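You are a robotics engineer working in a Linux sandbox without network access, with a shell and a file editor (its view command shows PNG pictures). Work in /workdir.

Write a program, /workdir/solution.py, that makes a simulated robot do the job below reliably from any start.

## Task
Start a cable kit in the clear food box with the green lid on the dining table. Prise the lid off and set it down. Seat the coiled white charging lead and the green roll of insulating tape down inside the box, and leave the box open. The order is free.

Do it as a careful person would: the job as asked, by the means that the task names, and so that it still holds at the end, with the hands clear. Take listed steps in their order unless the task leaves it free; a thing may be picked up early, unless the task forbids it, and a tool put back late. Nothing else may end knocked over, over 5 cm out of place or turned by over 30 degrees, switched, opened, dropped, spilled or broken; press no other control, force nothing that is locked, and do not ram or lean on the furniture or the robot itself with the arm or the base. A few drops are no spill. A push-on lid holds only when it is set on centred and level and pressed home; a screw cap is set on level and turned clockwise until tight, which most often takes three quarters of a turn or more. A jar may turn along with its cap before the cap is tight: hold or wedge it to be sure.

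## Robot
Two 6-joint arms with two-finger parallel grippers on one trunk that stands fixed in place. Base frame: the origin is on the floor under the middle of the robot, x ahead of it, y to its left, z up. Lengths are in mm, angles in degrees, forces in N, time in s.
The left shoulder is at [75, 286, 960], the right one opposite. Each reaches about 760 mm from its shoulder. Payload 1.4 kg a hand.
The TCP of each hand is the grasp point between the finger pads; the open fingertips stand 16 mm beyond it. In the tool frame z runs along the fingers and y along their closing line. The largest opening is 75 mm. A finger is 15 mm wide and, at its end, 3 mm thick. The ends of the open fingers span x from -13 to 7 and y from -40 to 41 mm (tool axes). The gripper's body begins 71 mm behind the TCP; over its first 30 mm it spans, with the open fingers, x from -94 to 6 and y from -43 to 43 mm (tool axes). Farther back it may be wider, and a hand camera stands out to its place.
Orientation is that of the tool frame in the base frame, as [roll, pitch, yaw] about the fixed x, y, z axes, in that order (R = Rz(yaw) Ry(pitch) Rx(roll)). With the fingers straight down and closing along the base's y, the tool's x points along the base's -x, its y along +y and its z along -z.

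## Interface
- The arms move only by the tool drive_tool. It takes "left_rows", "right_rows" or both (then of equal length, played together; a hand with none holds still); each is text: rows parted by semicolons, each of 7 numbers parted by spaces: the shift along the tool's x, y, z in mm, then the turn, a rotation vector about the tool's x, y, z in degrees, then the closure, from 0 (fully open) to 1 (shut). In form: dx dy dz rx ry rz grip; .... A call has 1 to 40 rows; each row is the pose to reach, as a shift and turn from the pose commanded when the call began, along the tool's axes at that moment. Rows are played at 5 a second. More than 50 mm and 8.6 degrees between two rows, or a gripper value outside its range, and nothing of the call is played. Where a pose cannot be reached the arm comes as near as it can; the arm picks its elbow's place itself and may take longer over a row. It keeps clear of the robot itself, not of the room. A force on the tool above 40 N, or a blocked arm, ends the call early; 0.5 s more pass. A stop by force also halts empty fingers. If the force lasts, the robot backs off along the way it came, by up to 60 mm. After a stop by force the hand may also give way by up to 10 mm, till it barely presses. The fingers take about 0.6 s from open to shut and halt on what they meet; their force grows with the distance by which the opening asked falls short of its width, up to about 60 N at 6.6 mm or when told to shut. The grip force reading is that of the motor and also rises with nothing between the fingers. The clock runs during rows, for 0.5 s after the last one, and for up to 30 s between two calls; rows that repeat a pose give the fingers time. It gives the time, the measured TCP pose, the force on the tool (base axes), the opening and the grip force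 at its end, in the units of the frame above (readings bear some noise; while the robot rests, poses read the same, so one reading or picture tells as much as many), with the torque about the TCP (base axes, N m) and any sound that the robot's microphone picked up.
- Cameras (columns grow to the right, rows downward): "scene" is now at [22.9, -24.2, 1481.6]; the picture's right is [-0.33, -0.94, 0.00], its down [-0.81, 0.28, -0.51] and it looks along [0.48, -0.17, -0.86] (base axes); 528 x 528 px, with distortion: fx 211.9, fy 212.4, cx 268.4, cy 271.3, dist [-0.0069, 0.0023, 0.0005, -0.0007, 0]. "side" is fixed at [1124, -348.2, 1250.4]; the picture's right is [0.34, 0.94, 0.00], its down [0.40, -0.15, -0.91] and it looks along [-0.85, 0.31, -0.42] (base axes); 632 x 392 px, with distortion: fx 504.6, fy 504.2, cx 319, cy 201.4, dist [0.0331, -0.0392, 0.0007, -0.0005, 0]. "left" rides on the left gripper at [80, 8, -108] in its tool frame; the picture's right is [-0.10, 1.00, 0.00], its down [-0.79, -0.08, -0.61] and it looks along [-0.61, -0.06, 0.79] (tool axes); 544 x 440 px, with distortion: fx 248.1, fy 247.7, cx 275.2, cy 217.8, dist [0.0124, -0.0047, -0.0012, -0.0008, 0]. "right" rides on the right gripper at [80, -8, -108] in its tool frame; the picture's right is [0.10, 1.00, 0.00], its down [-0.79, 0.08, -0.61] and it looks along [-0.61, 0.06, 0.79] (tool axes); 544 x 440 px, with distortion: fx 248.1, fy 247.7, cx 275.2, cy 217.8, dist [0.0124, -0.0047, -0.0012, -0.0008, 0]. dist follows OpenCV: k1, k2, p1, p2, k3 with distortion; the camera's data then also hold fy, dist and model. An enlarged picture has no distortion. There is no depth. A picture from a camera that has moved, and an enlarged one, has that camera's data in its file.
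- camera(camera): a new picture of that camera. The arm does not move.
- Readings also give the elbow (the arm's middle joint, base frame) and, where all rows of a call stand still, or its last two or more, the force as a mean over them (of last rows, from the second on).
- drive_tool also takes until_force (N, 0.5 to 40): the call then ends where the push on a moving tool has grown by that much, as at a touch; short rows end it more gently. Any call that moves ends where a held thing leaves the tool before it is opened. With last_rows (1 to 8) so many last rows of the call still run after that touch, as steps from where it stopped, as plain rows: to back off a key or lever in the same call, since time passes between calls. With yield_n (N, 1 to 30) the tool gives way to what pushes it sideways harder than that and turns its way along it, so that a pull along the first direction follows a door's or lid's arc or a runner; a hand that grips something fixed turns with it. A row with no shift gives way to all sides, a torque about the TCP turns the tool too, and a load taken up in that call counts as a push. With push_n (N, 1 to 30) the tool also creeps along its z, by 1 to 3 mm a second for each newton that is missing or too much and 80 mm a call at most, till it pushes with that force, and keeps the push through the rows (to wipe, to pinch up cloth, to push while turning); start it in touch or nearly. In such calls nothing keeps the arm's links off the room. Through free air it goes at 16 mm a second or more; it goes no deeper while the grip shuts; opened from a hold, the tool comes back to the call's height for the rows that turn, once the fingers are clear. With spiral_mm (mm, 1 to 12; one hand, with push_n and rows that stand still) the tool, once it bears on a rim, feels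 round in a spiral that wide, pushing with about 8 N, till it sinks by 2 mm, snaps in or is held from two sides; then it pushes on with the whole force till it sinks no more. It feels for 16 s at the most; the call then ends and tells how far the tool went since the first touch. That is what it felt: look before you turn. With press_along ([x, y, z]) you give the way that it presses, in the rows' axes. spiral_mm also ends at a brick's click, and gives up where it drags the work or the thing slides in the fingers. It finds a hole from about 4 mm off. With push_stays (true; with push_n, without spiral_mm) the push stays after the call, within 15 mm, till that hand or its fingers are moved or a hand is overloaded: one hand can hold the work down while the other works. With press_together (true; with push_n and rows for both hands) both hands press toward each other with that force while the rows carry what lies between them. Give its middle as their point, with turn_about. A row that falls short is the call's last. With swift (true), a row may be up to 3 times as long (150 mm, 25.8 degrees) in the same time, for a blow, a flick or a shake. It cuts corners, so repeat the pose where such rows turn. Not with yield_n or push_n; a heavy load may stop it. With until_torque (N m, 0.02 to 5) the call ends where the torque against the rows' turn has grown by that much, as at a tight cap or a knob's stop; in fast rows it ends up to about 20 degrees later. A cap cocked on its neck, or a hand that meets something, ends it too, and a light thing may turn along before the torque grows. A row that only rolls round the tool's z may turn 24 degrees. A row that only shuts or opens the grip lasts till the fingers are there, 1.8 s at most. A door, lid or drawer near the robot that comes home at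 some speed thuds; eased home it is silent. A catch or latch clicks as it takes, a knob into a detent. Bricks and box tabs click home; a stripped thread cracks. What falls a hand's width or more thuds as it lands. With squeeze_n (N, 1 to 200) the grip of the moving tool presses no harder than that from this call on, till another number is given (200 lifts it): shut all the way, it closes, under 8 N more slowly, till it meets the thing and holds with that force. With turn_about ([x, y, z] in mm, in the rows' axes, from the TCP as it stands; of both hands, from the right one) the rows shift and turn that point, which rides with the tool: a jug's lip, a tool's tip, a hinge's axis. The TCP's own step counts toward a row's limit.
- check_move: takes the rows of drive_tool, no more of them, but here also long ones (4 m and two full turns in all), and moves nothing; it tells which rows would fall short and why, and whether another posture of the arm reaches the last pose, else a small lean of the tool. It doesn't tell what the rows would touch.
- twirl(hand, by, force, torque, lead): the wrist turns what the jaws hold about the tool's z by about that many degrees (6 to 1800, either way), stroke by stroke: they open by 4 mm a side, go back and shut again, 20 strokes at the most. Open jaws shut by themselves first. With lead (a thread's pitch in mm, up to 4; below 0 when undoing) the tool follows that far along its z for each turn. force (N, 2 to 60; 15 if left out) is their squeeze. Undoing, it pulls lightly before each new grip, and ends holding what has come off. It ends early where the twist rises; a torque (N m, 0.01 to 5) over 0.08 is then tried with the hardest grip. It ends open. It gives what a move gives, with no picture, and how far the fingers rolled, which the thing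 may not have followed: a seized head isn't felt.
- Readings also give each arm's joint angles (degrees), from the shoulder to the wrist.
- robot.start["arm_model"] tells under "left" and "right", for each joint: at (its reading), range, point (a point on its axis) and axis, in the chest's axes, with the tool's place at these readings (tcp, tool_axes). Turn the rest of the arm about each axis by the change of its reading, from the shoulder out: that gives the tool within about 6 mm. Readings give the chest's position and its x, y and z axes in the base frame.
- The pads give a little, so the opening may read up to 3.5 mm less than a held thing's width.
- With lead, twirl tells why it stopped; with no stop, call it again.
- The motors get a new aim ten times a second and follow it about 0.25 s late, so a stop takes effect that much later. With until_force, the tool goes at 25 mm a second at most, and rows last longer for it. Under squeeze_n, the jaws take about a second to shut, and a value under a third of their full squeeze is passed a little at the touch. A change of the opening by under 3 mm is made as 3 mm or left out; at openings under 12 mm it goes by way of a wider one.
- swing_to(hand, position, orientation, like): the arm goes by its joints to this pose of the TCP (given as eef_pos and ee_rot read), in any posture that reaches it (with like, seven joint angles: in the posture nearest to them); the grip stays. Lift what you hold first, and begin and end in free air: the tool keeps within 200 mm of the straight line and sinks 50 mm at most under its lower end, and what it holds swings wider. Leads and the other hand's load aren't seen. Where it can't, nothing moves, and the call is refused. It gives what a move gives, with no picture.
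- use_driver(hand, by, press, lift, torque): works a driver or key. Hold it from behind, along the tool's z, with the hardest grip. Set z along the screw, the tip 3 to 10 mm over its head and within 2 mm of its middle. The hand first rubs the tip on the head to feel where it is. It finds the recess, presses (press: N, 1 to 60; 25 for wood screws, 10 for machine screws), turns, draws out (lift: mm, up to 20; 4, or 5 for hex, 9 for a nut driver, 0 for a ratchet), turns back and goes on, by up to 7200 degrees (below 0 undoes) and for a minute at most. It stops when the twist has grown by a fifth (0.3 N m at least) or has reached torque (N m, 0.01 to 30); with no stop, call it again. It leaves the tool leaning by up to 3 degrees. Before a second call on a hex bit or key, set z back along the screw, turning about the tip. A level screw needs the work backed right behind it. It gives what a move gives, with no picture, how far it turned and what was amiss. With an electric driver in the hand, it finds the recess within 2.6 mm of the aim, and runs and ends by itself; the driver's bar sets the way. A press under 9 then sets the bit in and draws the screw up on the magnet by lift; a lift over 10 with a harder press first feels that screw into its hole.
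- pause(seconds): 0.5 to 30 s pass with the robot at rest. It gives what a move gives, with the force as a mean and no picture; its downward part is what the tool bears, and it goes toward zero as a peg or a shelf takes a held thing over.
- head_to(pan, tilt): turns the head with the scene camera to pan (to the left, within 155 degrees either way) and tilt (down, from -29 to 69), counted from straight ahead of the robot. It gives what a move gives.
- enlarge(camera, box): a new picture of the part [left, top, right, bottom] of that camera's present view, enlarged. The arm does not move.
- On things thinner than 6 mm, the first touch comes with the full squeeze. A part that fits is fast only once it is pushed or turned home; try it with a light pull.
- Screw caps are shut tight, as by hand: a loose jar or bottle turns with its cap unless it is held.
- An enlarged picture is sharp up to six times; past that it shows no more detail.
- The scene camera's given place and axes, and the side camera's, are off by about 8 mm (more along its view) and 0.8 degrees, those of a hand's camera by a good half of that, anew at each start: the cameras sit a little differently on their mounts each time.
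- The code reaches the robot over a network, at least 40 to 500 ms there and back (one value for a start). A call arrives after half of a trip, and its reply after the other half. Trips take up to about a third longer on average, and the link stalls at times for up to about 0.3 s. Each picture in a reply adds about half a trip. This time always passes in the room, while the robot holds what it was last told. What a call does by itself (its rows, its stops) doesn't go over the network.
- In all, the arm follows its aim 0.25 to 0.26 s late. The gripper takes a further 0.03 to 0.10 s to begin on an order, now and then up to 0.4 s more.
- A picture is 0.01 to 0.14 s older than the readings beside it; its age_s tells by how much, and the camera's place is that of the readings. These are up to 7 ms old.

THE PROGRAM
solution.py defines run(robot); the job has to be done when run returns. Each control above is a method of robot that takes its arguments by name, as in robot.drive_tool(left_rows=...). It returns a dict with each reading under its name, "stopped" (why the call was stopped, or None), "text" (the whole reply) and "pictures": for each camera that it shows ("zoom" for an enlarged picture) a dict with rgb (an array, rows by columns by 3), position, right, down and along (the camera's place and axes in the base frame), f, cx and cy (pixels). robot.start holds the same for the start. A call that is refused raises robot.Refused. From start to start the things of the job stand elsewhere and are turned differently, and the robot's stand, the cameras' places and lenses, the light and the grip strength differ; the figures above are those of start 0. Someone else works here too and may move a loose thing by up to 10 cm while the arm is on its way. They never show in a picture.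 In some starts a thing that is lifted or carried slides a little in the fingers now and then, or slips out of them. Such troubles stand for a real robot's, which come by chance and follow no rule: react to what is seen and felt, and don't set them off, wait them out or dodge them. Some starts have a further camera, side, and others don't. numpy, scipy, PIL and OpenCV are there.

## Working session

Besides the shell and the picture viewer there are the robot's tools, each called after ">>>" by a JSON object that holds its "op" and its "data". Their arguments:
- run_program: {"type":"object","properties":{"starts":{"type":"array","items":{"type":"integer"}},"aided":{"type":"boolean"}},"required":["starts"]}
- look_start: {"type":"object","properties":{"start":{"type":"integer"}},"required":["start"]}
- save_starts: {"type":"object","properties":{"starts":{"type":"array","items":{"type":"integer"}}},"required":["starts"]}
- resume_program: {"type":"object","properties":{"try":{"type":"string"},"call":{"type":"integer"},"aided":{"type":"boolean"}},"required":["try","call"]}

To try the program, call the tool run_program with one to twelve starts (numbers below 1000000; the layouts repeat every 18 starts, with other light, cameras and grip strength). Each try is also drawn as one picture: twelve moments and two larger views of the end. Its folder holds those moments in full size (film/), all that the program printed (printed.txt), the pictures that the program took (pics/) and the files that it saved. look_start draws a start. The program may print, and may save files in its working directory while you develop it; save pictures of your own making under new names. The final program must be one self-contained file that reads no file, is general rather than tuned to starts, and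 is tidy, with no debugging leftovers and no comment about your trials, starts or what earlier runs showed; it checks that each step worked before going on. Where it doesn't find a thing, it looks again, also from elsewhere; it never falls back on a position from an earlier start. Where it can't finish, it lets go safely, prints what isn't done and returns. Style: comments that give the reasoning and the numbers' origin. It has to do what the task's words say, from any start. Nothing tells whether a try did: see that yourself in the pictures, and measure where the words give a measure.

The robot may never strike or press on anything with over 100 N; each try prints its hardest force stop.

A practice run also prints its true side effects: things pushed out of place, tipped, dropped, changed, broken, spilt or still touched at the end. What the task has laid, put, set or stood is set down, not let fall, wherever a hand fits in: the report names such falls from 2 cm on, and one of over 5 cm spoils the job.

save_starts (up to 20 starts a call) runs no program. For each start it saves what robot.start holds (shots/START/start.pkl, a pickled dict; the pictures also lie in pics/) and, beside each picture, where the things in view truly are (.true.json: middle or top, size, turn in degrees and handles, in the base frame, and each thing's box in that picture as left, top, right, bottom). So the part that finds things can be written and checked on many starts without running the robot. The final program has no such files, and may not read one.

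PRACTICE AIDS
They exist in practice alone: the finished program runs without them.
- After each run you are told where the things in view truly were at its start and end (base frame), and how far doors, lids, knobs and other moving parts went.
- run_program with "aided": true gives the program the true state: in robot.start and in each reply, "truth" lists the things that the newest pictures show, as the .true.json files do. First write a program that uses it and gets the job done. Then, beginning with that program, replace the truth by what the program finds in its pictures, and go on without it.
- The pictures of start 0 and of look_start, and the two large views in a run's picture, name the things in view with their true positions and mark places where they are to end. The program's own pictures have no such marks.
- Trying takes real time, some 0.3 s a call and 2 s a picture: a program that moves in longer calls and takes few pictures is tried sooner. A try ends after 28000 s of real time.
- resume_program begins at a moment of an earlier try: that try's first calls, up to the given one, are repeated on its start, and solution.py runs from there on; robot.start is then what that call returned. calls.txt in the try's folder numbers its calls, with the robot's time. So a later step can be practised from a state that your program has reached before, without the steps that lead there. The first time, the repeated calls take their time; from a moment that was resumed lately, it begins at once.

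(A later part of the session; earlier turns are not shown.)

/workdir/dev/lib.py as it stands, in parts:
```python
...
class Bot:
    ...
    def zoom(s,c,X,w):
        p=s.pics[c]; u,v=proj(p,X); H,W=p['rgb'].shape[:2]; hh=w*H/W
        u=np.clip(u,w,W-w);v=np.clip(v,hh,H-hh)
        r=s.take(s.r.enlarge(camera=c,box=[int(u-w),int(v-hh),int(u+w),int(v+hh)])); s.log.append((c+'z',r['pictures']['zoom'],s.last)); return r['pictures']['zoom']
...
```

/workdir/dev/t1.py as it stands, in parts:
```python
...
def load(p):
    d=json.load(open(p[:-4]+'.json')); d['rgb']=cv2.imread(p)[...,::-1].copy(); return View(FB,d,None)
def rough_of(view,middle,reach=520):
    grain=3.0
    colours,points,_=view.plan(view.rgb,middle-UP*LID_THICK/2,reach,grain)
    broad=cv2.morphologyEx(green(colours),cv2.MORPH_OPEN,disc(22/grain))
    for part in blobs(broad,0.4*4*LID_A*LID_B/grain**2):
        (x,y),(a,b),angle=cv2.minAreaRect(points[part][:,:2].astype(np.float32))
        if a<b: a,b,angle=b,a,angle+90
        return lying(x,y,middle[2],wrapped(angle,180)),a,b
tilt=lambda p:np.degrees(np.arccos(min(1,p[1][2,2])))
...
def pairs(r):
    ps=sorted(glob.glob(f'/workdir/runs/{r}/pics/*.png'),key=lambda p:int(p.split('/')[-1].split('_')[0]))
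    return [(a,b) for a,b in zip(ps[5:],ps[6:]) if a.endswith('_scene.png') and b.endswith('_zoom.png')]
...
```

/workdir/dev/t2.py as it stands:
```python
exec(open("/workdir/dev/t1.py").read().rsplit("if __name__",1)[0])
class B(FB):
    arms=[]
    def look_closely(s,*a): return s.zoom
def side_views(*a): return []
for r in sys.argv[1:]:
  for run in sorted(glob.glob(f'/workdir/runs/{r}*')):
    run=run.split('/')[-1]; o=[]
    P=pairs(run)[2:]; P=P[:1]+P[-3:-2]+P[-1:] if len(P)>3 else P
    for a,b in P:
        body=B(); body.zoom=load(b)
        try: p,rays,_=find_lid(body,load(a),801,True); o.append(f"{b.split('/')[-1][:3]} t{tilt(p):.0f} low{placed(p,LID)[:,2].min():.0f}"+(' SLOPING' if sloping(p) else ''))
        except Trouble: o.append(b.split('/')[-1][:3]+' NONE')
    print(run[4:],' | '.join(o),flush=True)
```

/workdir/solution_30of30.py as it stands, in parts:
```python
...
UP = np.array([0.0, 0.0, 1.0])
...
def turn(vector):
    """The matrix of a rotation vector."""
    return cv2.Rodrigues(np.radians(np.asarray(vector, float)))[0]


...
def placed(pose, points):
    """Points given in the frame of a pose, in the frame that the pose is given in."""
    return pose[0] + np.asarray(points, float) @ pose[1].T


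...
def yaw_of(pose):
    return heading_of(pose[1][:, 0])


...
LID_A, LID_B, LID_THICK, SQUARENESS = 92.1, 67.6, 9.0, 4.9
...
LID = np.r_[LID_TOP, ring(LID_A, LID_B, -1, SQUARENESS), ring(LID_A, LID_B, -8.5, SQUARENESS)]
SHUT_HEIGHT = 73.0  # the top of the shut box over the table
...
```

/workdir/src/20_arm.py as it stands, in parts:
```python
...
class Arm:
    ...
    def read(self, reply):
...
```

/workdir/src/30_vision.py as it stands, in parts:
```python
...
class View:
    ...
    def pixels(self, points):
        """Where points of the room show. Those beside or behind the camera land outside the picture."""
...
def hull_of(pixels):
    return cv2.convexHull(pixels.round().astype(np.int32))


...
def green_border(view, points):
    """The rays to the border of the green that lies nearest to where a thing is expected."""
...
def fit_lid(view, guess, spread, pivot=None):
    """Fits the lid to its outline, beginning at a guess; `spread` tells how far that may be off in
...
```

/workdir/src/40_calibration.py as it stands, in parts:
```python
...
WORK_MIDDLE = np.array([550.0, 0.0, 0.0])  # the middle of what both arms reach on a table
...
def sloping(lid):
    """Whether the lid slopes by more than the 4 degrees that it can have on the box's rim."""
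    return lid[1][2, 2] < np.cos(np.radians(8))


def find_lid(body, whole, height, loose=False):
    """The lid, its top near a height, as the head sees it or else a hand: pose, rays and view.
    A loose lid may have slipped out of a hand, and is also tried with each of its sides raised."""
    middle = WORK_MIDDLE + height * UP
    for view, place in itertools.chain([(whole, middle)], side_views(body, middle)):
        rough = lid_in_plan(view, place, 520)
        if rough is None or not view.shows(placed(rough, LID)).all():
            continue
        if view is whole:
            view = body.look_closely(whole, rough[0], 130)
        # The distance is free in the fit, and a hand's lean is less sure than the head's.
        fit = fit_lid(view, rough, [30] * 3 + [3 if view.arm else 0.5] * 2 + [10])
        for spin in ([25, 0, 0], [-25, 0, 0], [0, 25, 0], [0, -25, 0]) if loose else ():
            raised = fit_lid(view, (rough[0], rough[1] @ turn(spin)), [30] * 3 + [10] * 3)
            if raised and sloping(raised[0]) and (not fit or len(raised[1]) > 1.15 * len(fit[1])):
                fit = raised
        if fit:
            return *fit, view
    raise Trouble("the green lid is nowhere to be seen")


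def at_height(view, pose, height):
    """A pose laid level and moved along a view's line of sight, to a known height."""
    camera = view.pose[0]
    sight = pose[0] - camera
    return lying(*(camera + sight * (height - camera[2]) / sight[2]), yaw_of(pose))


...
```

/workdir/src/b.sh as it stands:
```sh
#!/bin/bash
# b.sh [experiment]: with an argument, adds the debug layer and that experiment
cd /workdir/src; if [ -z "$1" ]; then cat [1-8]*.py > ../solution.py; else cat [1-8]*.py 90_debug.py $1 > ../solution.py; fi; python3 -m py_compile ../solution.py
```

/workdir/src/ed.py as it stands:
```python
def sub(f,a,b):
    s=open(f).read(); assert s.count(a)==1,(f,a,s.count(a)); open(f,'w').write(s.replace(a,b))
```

View /tmp/t.png

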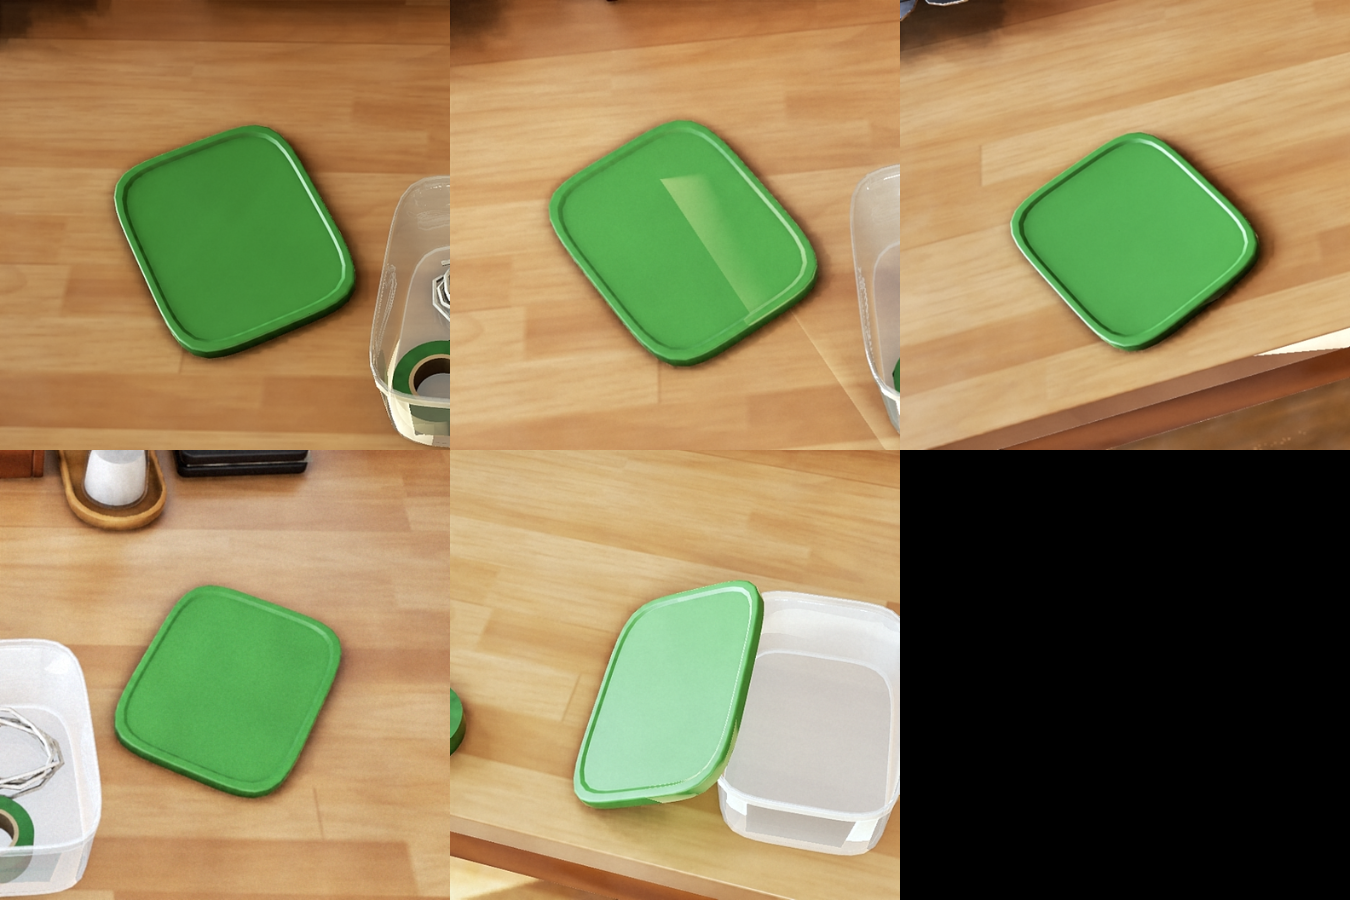

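```bash
cd /workdir; cat > dev/t3.py <<'E'
exec(open("/workdir/dev/t1.py").read().rsplit("if __name__",1)[0])
ims=[]
for r in ('077_start122','078_start1001','078_start3003','079_start410986'):
    a,b=pairs(r)[-1]; whole,zoom=load(a),load(b)
    im=zoom.rgb[...,::-1].copy()
    for h in (801,770):
        rough,A,B=rough_of(whole,WORK_MIDDLE+h*UP)
        sl=green_border(zoom,placed(rough,LID)); n=len(sl)
        for sp in (0.5,1.5,3):
            f=fit_lid(zoom,rough,[30]*3+[sp,sp,10])
            print(r,h,sp,rough[0].round(),round(yaw_of(rough)),f and (round(len(f[1])/n,2),f[0][0].round(),round(yaw_of(f[0]),1),round(tilt(f[0]),1)))
            if h==801 and sp==0.5 and f:
                cv2.polylines(im,[hull_of(zoom.pixels(placed(f[0],LID)))],True,(0,0,255),1)
    for s in sl: cv2.circle(im,(int(round(s[0]*zoom.matrix[0,0]+zoom.matrix[0,2])),int(round(s[1]*zoom.matrix[1,1]+zoom.matrix[1,2]))),1,(255,0,0),-1)
    print(im.shape,zoom.focal)
    ims.append(cv2.resize(im,(700,700)))
cv2.imwrite('/tmp/t.png',np.vstack([np.hstack(ims[:2]),np.hstack(ims[2:])]))
E
python3 dev/t3.py; grep -n "^LID\|^SQUA\|^SKIRT\|^SHUT" src/[1-8]*.py
```

```text
077_start122 801 0.5 [552. 212. 801.] 28 (0.35, array([562., 215., 781.]), 27.8, np.float64(0.0))
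077_start122 801 1.5 [552. 212. 801.] 28 (0.35, array([562., 215., 781.]), 27.8, np.float64(0.1))
077_start122 801 3 [552. 212. 801.] 28 (0.92, array([572., 219., 772.]), 27.7, np.float64(1.0))
077_start122 770 0.5 [576. 221. 770.] 28 (1.0, array([580., 222., 762.]), 27.8, np.float64(0.0))
077_start122 770 1.5 [576. 221. 770.] 28 (1.0, array([579., 222., 762.]), 27.8, np.float64(0.1))
077_start122 770 3 [576. 221. 770.] 28 (1.0, array([579., 222., 763.]), 27.7, np.float64(0.3))
(528, 528, 3) 1493.4
078_start1001 801 0.5 [541. 151. 801.] 32 (0.43, array([551., 153., 781.]), 31.3, np.float64(0.0))
078_start1001 801 1.5 [541. 151. 801.] 32 (0.86, array([564., 157., 768.]), 31.4, np.float64(0.7))
078_start1001 801 3 [541. 151. 801.] 32 (0.94, array([561., 156., 772.]), 31.3, np.float64(1.6))
078_start1001 770 0.5 [565. 158. 770.] 32 (0.99, array([570., 159., 760.]), 31.7, np.float64(0.1))
078_start1001 770 1.5 [565. 158. 770.] 32 (0.98, array([569., 159., 761.]), 31.6, np.float64(0.4))
078_start1001 770 3 [565. 158. 770.] 32 (0.98, array([568., 158., 763.]), 31.5, np.float64(0.9))
(528, 528, 3) 1455.8
078_start3003 801 0.5 [541. 203. 801.] 29 (0.42, array([556., 208., 773.]), 28.4, np.float64(0.0))
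078_start3003 801 1.5 [541. 203. 801.] 29 (0.4, array([555., 208., 773.]), 28.4, np.float64(0.2))
078_start3003 801 3 [541. 203. 801.] 29 (0.39, array([555., 208., 774.]), 28.4, np.float64(0.4))
078_start3003 770 0.5 [564. 213. 770.] 29 (0.94, array([572., 216., 754.]), 28.4, np.float64(0.0))
078_start3003 770 1.5 [564. 213. 770.] 29 (0.98, array([572., 216., 754.]), 28.4, np.float64(0.3))
078_start3003 770 3 [564. 213. 770.] 29 (0.99, array([571., 215., 756.]), 28.3, np.float64(0.8))
(528, 528, 3) 1295.9
079_start410986 801 0.5 [ 587. -166.  801.] -27 (0.37, array([ 598., -171.,  780.]), -26.2, np.float64(0.0))
079_start410986 801 1.5 [ 587. -166.  801.] -27 (0.97, array([ 611., -175.,  768.]), -26.4, np.float64(0.7))
079_start410986 801 3 [ 587. -166.  801.] -27 (0.94, array([ 608., -174.,  772.]), -26.1, np.float64(1.7))
079_start410986 770 0.5 [ 612. -174.  770.] -27 (1.0, array([ 618., -177.,  759.]), -26.6, np.float64(0.0))
079_start410986 770 1.5 [ 612. -174.  770.] -27 (1.0, array([ 617., -177.,  760.]), -26.5, np.float64(0.3))
079_start410986 770 3 [ 612. -174.  770.] -27 (1.0, array([ 616., -177.,  762.]), -26.5, np.float64(0.8))
(528, 528, 3) 1446.7
src/10_geometry.py:101:LID_A, LID_B, LID_THICK, SQUARENESS = 92.1, 67.6, 9.0, 4.9
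src/10_geometry.py:102:LID_TOP = ring(LID_A - 1, LID_B - 1, 0, SQUARENESS)
src/10_geometry.py:103:LID = np.r_[LID_TOP, ring(LID_A, LID_B, -1, SQUARENESS), ring(LID_A, LID_B, -8.5, SQUARENESS)]
src/10_geometry.py:104:SHUT_HEIGHT = 73.0  # the top of the shut box over the table
src/35_things.py:30:LID_KIND = Kind("lid", LID_A, LID_B, LID_THICK, SQUARENESS, greenness, [LID])
src/50_prise.py:7:SKIRT = 5.0  # how far the lid stands out over the wall
src/55_lid.py:9:LID_LIFT = 55.0  # the far edge hangs about 15 mm low, and has to pass the rim even if the arm sags
```

View /tmp/t.png

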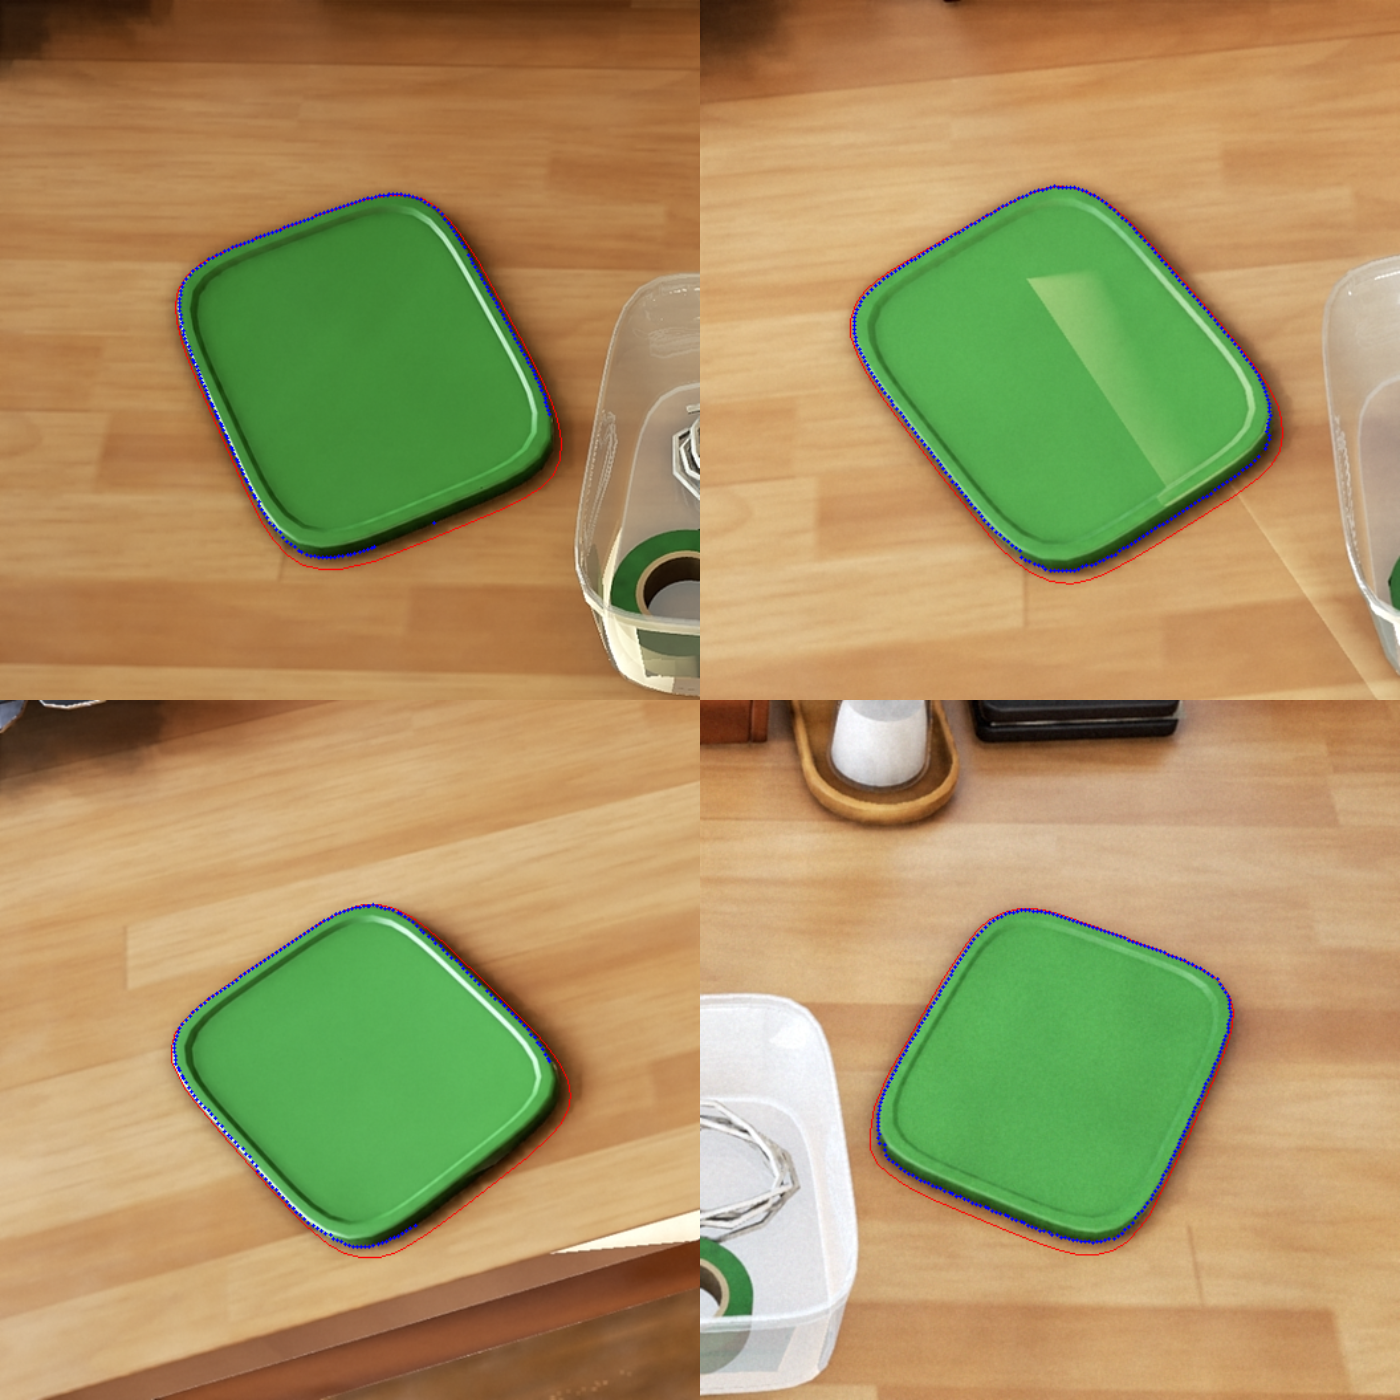

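```bash
cd /workdir/src; python3 - <<'E'
from ed import sub
sub('40_calibration.py','''    """The lid, its top near a height, as the head sees it or else a hand: pose, rays and view.
    A loose lid may have slipped out of a hand, and is also tried with each of its sides raised."""
''','''    """The lid, its top near a height, as the head sees it or else a hand: pose, rays and view.
    A loose lid is tried on the table, on the box, and leaning with each of its sides raised."""
''')
sub('40_calibration.py','''        fit = fit_lid(view, rough, [30] * 3 + [3 if view.arm else 0.5] * 2 + [10])
        for spin in ([25, 0, 0], [-25, 0, 0], [0, 25, 0], [0, -25, 0]) if loose else ():
            raised = fit_lid(view, (rough[0], rough[1] @ turn(spin)), [30] * 3 + [10] * 3)
            if raised and sloping(raised[0]) and (not fit or len(raised[1]) > 1.15 * len(fit[1])):
                fit = raised
        if fit:
            return *fit, view
''','''        heights = (body.table + LID_THICK, body.table + SHUT_HEIGHT) if loose else (height,)
        spread = [30] * 3 + [3 if view.arm else 0.5] * 2 + [10]
        fits = [fit_lid(view, at_height(view, rough, z), spread) for z in heights]
        for spin in ([25, 0, 0], [-25, 0, 0], [0, 25, 0], [0, -25, 0]) if loose else ():
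            raised = fit_lid(view, (rough[0], rough[1] @ turn(spin)), [30] * 3 + [10] * 3)
            fits.append(raised if raised and sloping(raised[0]) else None)
        if any(fits):  # a slope is one more freedom, so it has to explain clearly more of the outline
            fit = max(filter(None, fits), key=lambda fit: len(fit[1]) / (1.3 if sloping(fit[0]) else 1))
            return *fit, view
''')
E
./b.sh; cd ..; sed -i 's/low{placed(p,LID)\[:,2\].min():.0f}"+/low{placed(p,LID)[:,2].min():.0f} n{len(rays)}"+/' dev/t2.py; head -5 dev/r11.py; (python3 dev/t2.py 076 077 > /tmp/a.txt 2>&1 &  python3 dev/t2.py 078 079 > /tmp/b.txt 2>&1; wait); sleep 5; cat /tmp/a.txt /tmp/b.txt
```

```text
exec(open('/workdir/dev/vw.py').read())
import time
NM={TAPE:'insulating tape',COIL:'coiled charging lead',BOX:'food box'}
def tp(v,k):
    t=v.truth[NM[k]]; return lying(*t['centre'][:2],760+k.height,t['yaw']+90*(k is COIL))
start108 082 t0 low827 n251 | 197 t0 low761 n250 | 253 t0 low761 n250
start109 084 t0 low828 n200 | 161 t0 low765 n223 | 247 t0 low765 n220
start110 076 t0 low837 n203 | 116 t0 low774 n247 | 207 t0 low774 n247
start111 070 t0 low832 n246 | 117 t0 low768 n294 | 206 t0 low768 n293
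start112 077 t0 low822 n217 | 116 t0 low758 n237 | 206 t0 low758 n238
start113 053 t0 low831 n223 | 168 t0 low769 n258 | 251 t0 low768 n254
start114 077 t0 low825 n161 | 115 t0 low758 n229 | 197 t0 low758 n230
start115 071 t0 low831 n213 | 113 t0 low765 n186 | 201 t0 low765 n187
start116 079 t0 low833 n203 | 163 t0 low764 n220 | 218 t0 low764 n217
start117 076 t0 low833 n202 | 113 t0 low768 n215 | 197 t0 low768 n215
start118 052 t0 low813 n226 | 134 t0 low748 n249 | 219 t0 low748 n249
start119 061 t0 low838 n190 | 136 t0 low777 n243 | 220 t0 low777 n245
start120 054 t0 low829 n197 | 159 t0 low767 n191 | 239 t0 low767 n185
start121 076 t0 low826 n202 | 113 t0 low759 n219 | 205 t0 low759 n220
start122 073 t0 low821 n180 | 135 t0 low753 n202 | 218 t0 low753 n204
start123 073 t0 low835 n232 | 114 t0 low769 n237 | 204 t0 low768 n226
start124 080 t0 low819 n220 | 170 t0 low752 n266 | 258 t0 low752 n266
start125 075 t0 low829 n226 | 156 t0 low766 n217 | 205 t0 low765 n216
start1001 061 t0 low818 n239 | 138 t0 low751 n244 | 221 t0 low751 n246
start10010 077 t0 low826 n259 | 116 t0 low765 n219 | 201 t0 low765 n222
start11011 073 t0 low828 n255 | 130 t0 low762 n261 | 224 t0 low762 n263
start12012 080 t0 low829 n214 | 116 t0 low768 n194 | 202 t0 low768 n194
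start2002 070 t0 low819 n198 | 107 t0 low751 n226 | 191 t0 low751 n226
start3003 081 t0 low811 n226 | 118 t0 low745 n159 | 211 t0 low745 n163
start4004 074 t0 low832 n250 | 129 t0 low766 n204 | 221 t0 low766 n207
start5005 076 t0 low821 n211 | 120 t0 low754 n188 | 209 t0 low754 n189
start6006 051 t0 low846 n252 | 133 t0 low783 n291 | 218 t0 low783 n289
start7007 061 t0 low831 n224 | 182 t0 low767 n187 | 270 t0 low767 n192
start8008 080 t0 low827 n201 | 123 t0 low764 n246 | 215 t0 low764 n244
start9009 078 t0 low831 n247 | 118 t0 low763 n203 | 206 t0 low763 n203
start127393 079 t0 low835 n236 | 114 t0 low771 n194 | 201 t0 low771 n198
start193280 095 t0 low824 n198 | 131 t0 low759 n219 | 218 t0 low759 n219
start259408 064 t0 low836 n220 | 145 t0 low772 n228 | 230 t0 low772 n230
start315874 062 t0 low833 n237 | 145 t0 low770 n199 | 228 t0 low770 n199
start410986 065 t0 low814 n217 | 143 t0 low750 n237 | 231 t0 low750 n237
start48213 087 t0 low839 n211 | 158 t0 low774 n230 | 240 t0 low774 n231
start583662 069 t0 low829 n242 | 141 t0 low766 n264 | 225 t0 low766 n256
start664029 075 t0 low829 n207 | 292 t32 low763 n251 SLOPING | 349 t32 low763 n244 SLOPING
start731245 070 t0 low830 n251 | 143 t0 low765 n246 | 229 t0 low765 n249
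start846751 069 t0 low829 n242 | 135 t0 low764 n216 | 220 t0 low764 n213
start902117 051 t0 low830 n233 | 228 t0 low765 n207 | 303 t0 low765 n206
start977534 074 t0 low847 n231 | 111 t0 low796 n191 | 198 t0 low796 n184
```

```bash
cd /workdir; cat runs/074_start4/printed.txt | cut -c1-200 | head -40; sed -n 70,92p runs/074_start4/calls.txt | cut -c1-150; cat src/90_debug.py; cat src/b.sh
```

```text
{'lidlift': 0.8, 'lead': 1.0}
box [530, 50, 795] y0 t0 | lid [530, 50, 828] y0 t0 | coil [647, -231, 771] y-40 t0 | tape [500, 252, 769] y-52 t0
adjust 13 [534.8  50.4 836.6] -0.2 worst 2.33 [ 0.8 -0.4  0.5 -0.9  2.9 -0.3] [ 0.3  0.2  0.2  0.4  1.8 -0.3] [ 0.8  5.5  5.3 -0.1  0.5 -0.2] [-1.5 -1.2 -5.3] [-2.6 -4.7 -2.1] 1.0s
[34] SEEN lid [535  50 837] -0 box [535  50 833] -0 lead [ 650 -231  786] 50 tape [507 254 783] 0
>> [34] prise  ([535.  50. 837.] ) right (51 19)
[51] l [516.6 129.6 820.6] F[-1 11  2] g66 ; r [480.  -26.2 822.8] F[ -5 -13   2] g24  pop box [535, 51, 795] y-3 t0 | lid [534, 50, 835] y-3 t5
<< [54] prise 1 
[60] SEEN lid [538  51 837] -3 box [538  51 833] -3 lead [ 650 -231  786] 50 tape [507 254 783] -0
>> [60] take_lid_off  left 78 ([ 3. -3. 78.] ) ([678. 211. 833.] -60)
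FORCED RELEASE lidlift 7.8 
[78] l [520.2 131.4 880.5] F[0 0 0] g0 stopped in row 3 (left hand): the held thing left the tool; the commanded pose is now the measured one  lid [543, -64, 801] y1 t33
Trouble: an arm met something on its way.
[94] SEEN lid [565 -38 773] 2 box [535  46 833] -2 lead [ 650 -231  786] 50 tape [507 254 783] 0
>> [94] pack  lead (31 right [551.  51. 790.] [571.  55. 790.] 75 52 0) 50 52
FORCED RELEASE lead 0.0 
Trouble: the lead is not in the hand.
   fit 133 lead 0.38 [ 3.3 -2.1  0. ]
[135] SEEN lid [547 -62 837] 3 box [547 -62 833] 3 lead [569  56 786] 75 tape [507 254 783] 0
>> [135] take_lid_off  right 78 ([ 3.  3. 78.] ) ([ 547. -242.  833.] 60)
Trouble: the lid is not in the hand.
[163] SEEN lid [540 -65 837] 3 box [540 -65 833] 3 lead [569  56 786] 75 tape [507 254 783] -0
>> [163] take_lid_off  left 90 ([-3. -3. 76.] ) ([740.  35. 833.] -40)
Trouble: the lid is not in the hand.
[193] SEEN lid [550 -78 837] 5 box [550 -78 833] 5 lead [581  33 786] 79 tape [507 254 783] 0
>> [193] take_lid_off  right 74 ([ 5.  3. 79.] ) ([ 550. -258.  833.] 60)
Trouble: the lid is not in the hand.
[222] SEEN lid [544 -81 837] 4 box [544 -81 833] 4 lead [581  33 786] 80 tape [507 254 783] -0
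>> [222] take_lid_off  left 90 ([-5. -3. 76.] ) ([704. 159. 833.] -60)
Trouble: the lid is not in the hand.
[251] SEEN lid [ 535 -105  837] -3 box [ 535 -105  833] -3 lead [588  13 786] 76 tape [507 254 783] 0
>> [251] take_lid_off  right 78 ([-5.  3. 78.] ) ([ 535. -285.  833.] 60)
Trouble: the lid is not in the hand.
[277] SEEN lid [ 533 -103  837] -3 box [ 533 -103  833] -3 lead [588  13 786] 76 tape [507 254 783] -0
>> [277] take_lid_off  right 78 ([-5.  3. 78.] ) ([ 533. -283.  833.] 60)
Trouble: the lid is not where it was seen.
[298] SEEN lid [533 -98 837] -2 box [533 -98 833] -2 lead [588  13 786] 76 tape [507 254 783] -0
>> [298] take_lid_off  left 90 ([ 3. -3. 76.] ) ([653. 182. 833.] -60)
Trouble: the lid is not in the hand.
[338] SEEN lid [ 523 -137  837] -3 box [ 523 -137  833] -3 lead [590  -2 786] 78 tape [507 254 783] 0
Not done: take the lid off, seat the lead, seat the tape
70 91.6 s drive_tool
71 92.8 s drive_tool
72 94.0 s drive_tool
73 95.5 s drive_tool
74 97.7 s drive_tool
75 99.1 s drive_tool
76 100.5 s drive_tool
77 100.6 s camera
78 102.1 s drive_tool
79 103.5 s drive_tool
80 105.4 s drive_tool
81 106.6 s drive_tool
82 108.3 s drive_tool
83 112.1 s drive_tool
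84 112.2 s camera
85 112.4 s enlarge
86 117.0 s drive_tool
87 117.1 s camera
88 120.4 s drive_tool
89 123.7 s drive_tool
90 123.8 s camera
91 127.1 s drive_tool
92 127.8 s enlarge
# ---- debug layer
import pickle,sys,time
np.set_printoptions(precision=1,suppress=True,linewidth=170)
class Dbg: last=None; truth=None; n=0; verbose=True; log=[]; body=None; snaps={}
def thing(n):
    t=[t for t in Dbg.truth if t['name']==n and 'centre' in t and t['centre'][0]<790]
    return t[0] if t else Dbg.known.get(n)
Dbg.known={}; Dbg.said={}
def tr():
    if not Dbg.truth: return ''
    o=[]
    for n,k in (('food box','box'),('lid','lid'),('coiled charging lead','coil'),('insulating tape','tape')):
        t=thing(n)
        if t:
            s=f"{k} {[int(round(v)) for v in t['centre']]} y{t['yaw']:.0f} t{t['tilt']}"
            if Dbg.said.get(k)!=s: o.append(s)
            Dbg.said[k]=s; Dbg.known[n]=t
    return ' | '.join(o)
_call=Body.call
def call(self,name,**a):
    r=_call(self,name,**a); Dbg.n+=1; Dbg.body=self; Dbg.last=r if 'left_eef_pos' in r else Dbg.last
    if r.get('truth'): Dbg.truth=r['truth']
    t=tr()
    if name=='drive_tool' and (Dbg.verbose or (t and Dbg.verbose is not None) or r.get('heard') or r['stopped']):
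        s=' ; '.join(f"{arm.side[0]} {arm.pose[0]} F{np.array(r[arm.side+'_wrist_force']).round().astype(int)} g{arm.gap:.0f}" for arm in self.arms if arm.side+'_rows' in a)
        print(f'[{Dbg.n}]',s,r['stopped'] or '',r.get('heard') or '',t)
    elif t and Dbg.verbose is not None: print(f'[{Dbg.n}]',name,t)
    if 'short' in r['text'] or 'reach' in r['text']: print('   TEXT',r['text'][:300])
    if Dbg.n-1 in Dbg.snaps or True:
        pass
    return r
Body.call=call
def state(b): return dict(q=[a.q.copy() for a in b.arms],table=b.table,head=b.head_error.copy(),arms=[(a.offset.copy(),a.mount.copy(),a.command.copy(),a.gap_command) for a in b.arms])
_play=Body.play
def play(self,*a,**k):
    r=_play(self,*a,**k); Dbg.snaps[Dbg.n]=state(self); return r
Body.play=play
_look=Body.look
def look(self,arm=None,box=None):
    v=_look(self,arm,box); v.n=Dbg.n; Dbg.snaps[Dbg.n]=state(self)
    Dbg.log.append(dict(n=Dbg.n,side=arm and arm.side,box=box,rgb=cv2.imencode('.png',v.rgb)[1],matrix=v.matrix,dist=v.distortion,pose=v.pose,hand=arm and arm.pose,gap=arm and arm.gap,
        truth={n:thing(n) for n in ('food box','lid','coiled charging lead','insulating tape')} if Dbg.truth else None,tag=sys._getframe(2 if sys._getframe(1).f_code.co_name=='look_closely' else 1).f_code.co_name,table=self.table))
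    return v
Body.look=look
_fit=fit_lid
def fit_lid(view,guess,spread,pivot=None):
    f=_fit(view,guess,spread,pivot)
    if Dbg.verbose:
        if f: print('   fit',getattr(view,'n',''),view.arm and view.arm.side[0],len(f[1]),f[0][0],'d',f[0][0]-guess[0],'rot',turn_of(f[0][1]),*(('tool',within(f[0],view.arm.pose[0]),'y',(f[0][1].T@view.arm.pose[1][:,1]*100).round()) if view.arm else ()))
        else: print('   fit',getattr(view,'n',''),'NONE')
    return f
_adjust=adjust
def adjust(body,lid,s):
    t=time.process_time(); r=_adjust(body,lid,s); print('adjust',len(s),r[0][0],round(yaw_of(r[0]),1),'worst %.2f'%r[1],body.left.offset,body.right.offset,body.head_error,body.left.mount,body.right.mount,'%.1fs'%(time.process_time()-t)); return r
def side(body,X,w=90):
    p=Dbg.start['pictures']['side']; d=np.array(X,float)-p['position']; z=d@p['along']; u,v=p['cx']+p['f']*(d@p['right'])/z,p['cy']+p['f']*(d@p['down'])/z
    h=w*392/632; u=np.clip(u,w,632-w); v=np.clip(v,h,392-h)
    body.call('enlarge',camera='side',box=[int(u-w),int(v-h),int(u+w),int(v+h)])
def begin(robot,resume=None):
    Dbg.truth=robot.start.get('truth'); Dbg.start=robot.start
    if resume:
        run,n=resume; st,snaps=pickle.load(open(f'/workdir/runs/{run}/state.pkl','rb')); Dbg.start=st
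        class R: start={**st,**{k:v for k,v in robot.start.items() if k not in('arm_model','chest position','chest axes')}}
        body=Body(R); body.robot=robot; s=snaps[max(k for k in snaps if k<=n)]; Dbg.n=n; Dbg.snaps={k:v for k,v in snaps.items() if k<=n}
        body.table=s['table']; body.head_error=s['head']
        for a,(o,m,c,g) in zip(body.arms,s['arms']): a.offset,a.mount,a.command,a.gap_command=o,m,c,g
    else: body=Body(robot)
    print(tr()); return body
def finish():
    st=dict(Dbg.start); st['pictures']={k:{a:b for a,b in p.items() if a!='rgb'} for k,p in st['pictures'].items()}
    pickle.dump((st,Dbg.snaps),open('state.pkl','wb')); pickle.dump(Dbg.log,open('views.pkl','wb'))
def true_pose(n,dz=0):
    t=thing(n); return lying(*(np.array(t['centre'],float)+[0,0,dz]),t['yaw']+90*('lead' in n))
def snap(body,arm):
    if 'side' in Dbg.start['pictures'] and Dbg.snaps_on: side(body,arm.pose[0]+arm.pose[1][:,2]*50,110)
Dbg.snap=staticmethod(snap); Dbg.snaps_on=True
def true_things():
    return {TAPE:true_pose('insulating tape',9.5),COIL:true_pose('coiled charging lead',11)}
def true_things_cal(body,shift):
    t=true_things(); return {TAPE:(t[TAPE][0]+shift,t[TAPE][1]),Kind('c',52,52,22):(t[COIL][0]+shift,t[COIL][1])}
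def probe(body,S,lid):
    if not Dbg.probing: return
    f=(_fit(body.look(S),lid,[8]*3+[4]*3,S.pose[0]) or (lid,))[0]; d=np.array([0,S.sign*(S.gap/2+3),0])
    u,l=within(f,placed(S.pose,TIP_CORNER-d)),within(f,placed(S.pose,TIP_CORNER+d)); z=f[1].T@S.pose[1]
    print(f"   g{S.gap:.1f} G{Dbg.last[S.side+'_grasp_force']} up {u[0]:.0f},{abs(u[1]):.1f},{u[2]:.1f} low {l[0]:.1f},{abs(l[1]):.1f},{l[2]:.1f} lead {np.degrees(np.arcsin(-z[1,1])):.1f} nz {abs(z[1,2]):.2f} p {np.degrees(np.arcsin(-z[2,2])):.0f} z{S.pose[0][2]:.0f}",np.array(Dbg.last[S.side+'_wrist_force']).round().astype(int),np.array(Dbg.last[body.other(S).side+'_wrist_force']).round().astype(int),f"y{thing('food box')['yaw']:.0f},{thing('lid')['yaw']:.0f} t{thing('food box')['tilt']},{thing('lid')['tilt']}" if Dbg.truth else '',body.sounds)
Dbg.probe=staticmethod(probe); Dbg.probing=True
#!/bin/bash
# b.sh [experiment]: with an argument, adds the debug layer and that experiment
cd /workdir/src; if [ -z "$1" ]; then cat [1-8]*.py > ../solution.py; else cat [1-8]*.py 90_debug.py $1 > ../solution.py; fi; python3 -m py_compile ../solution.py
```

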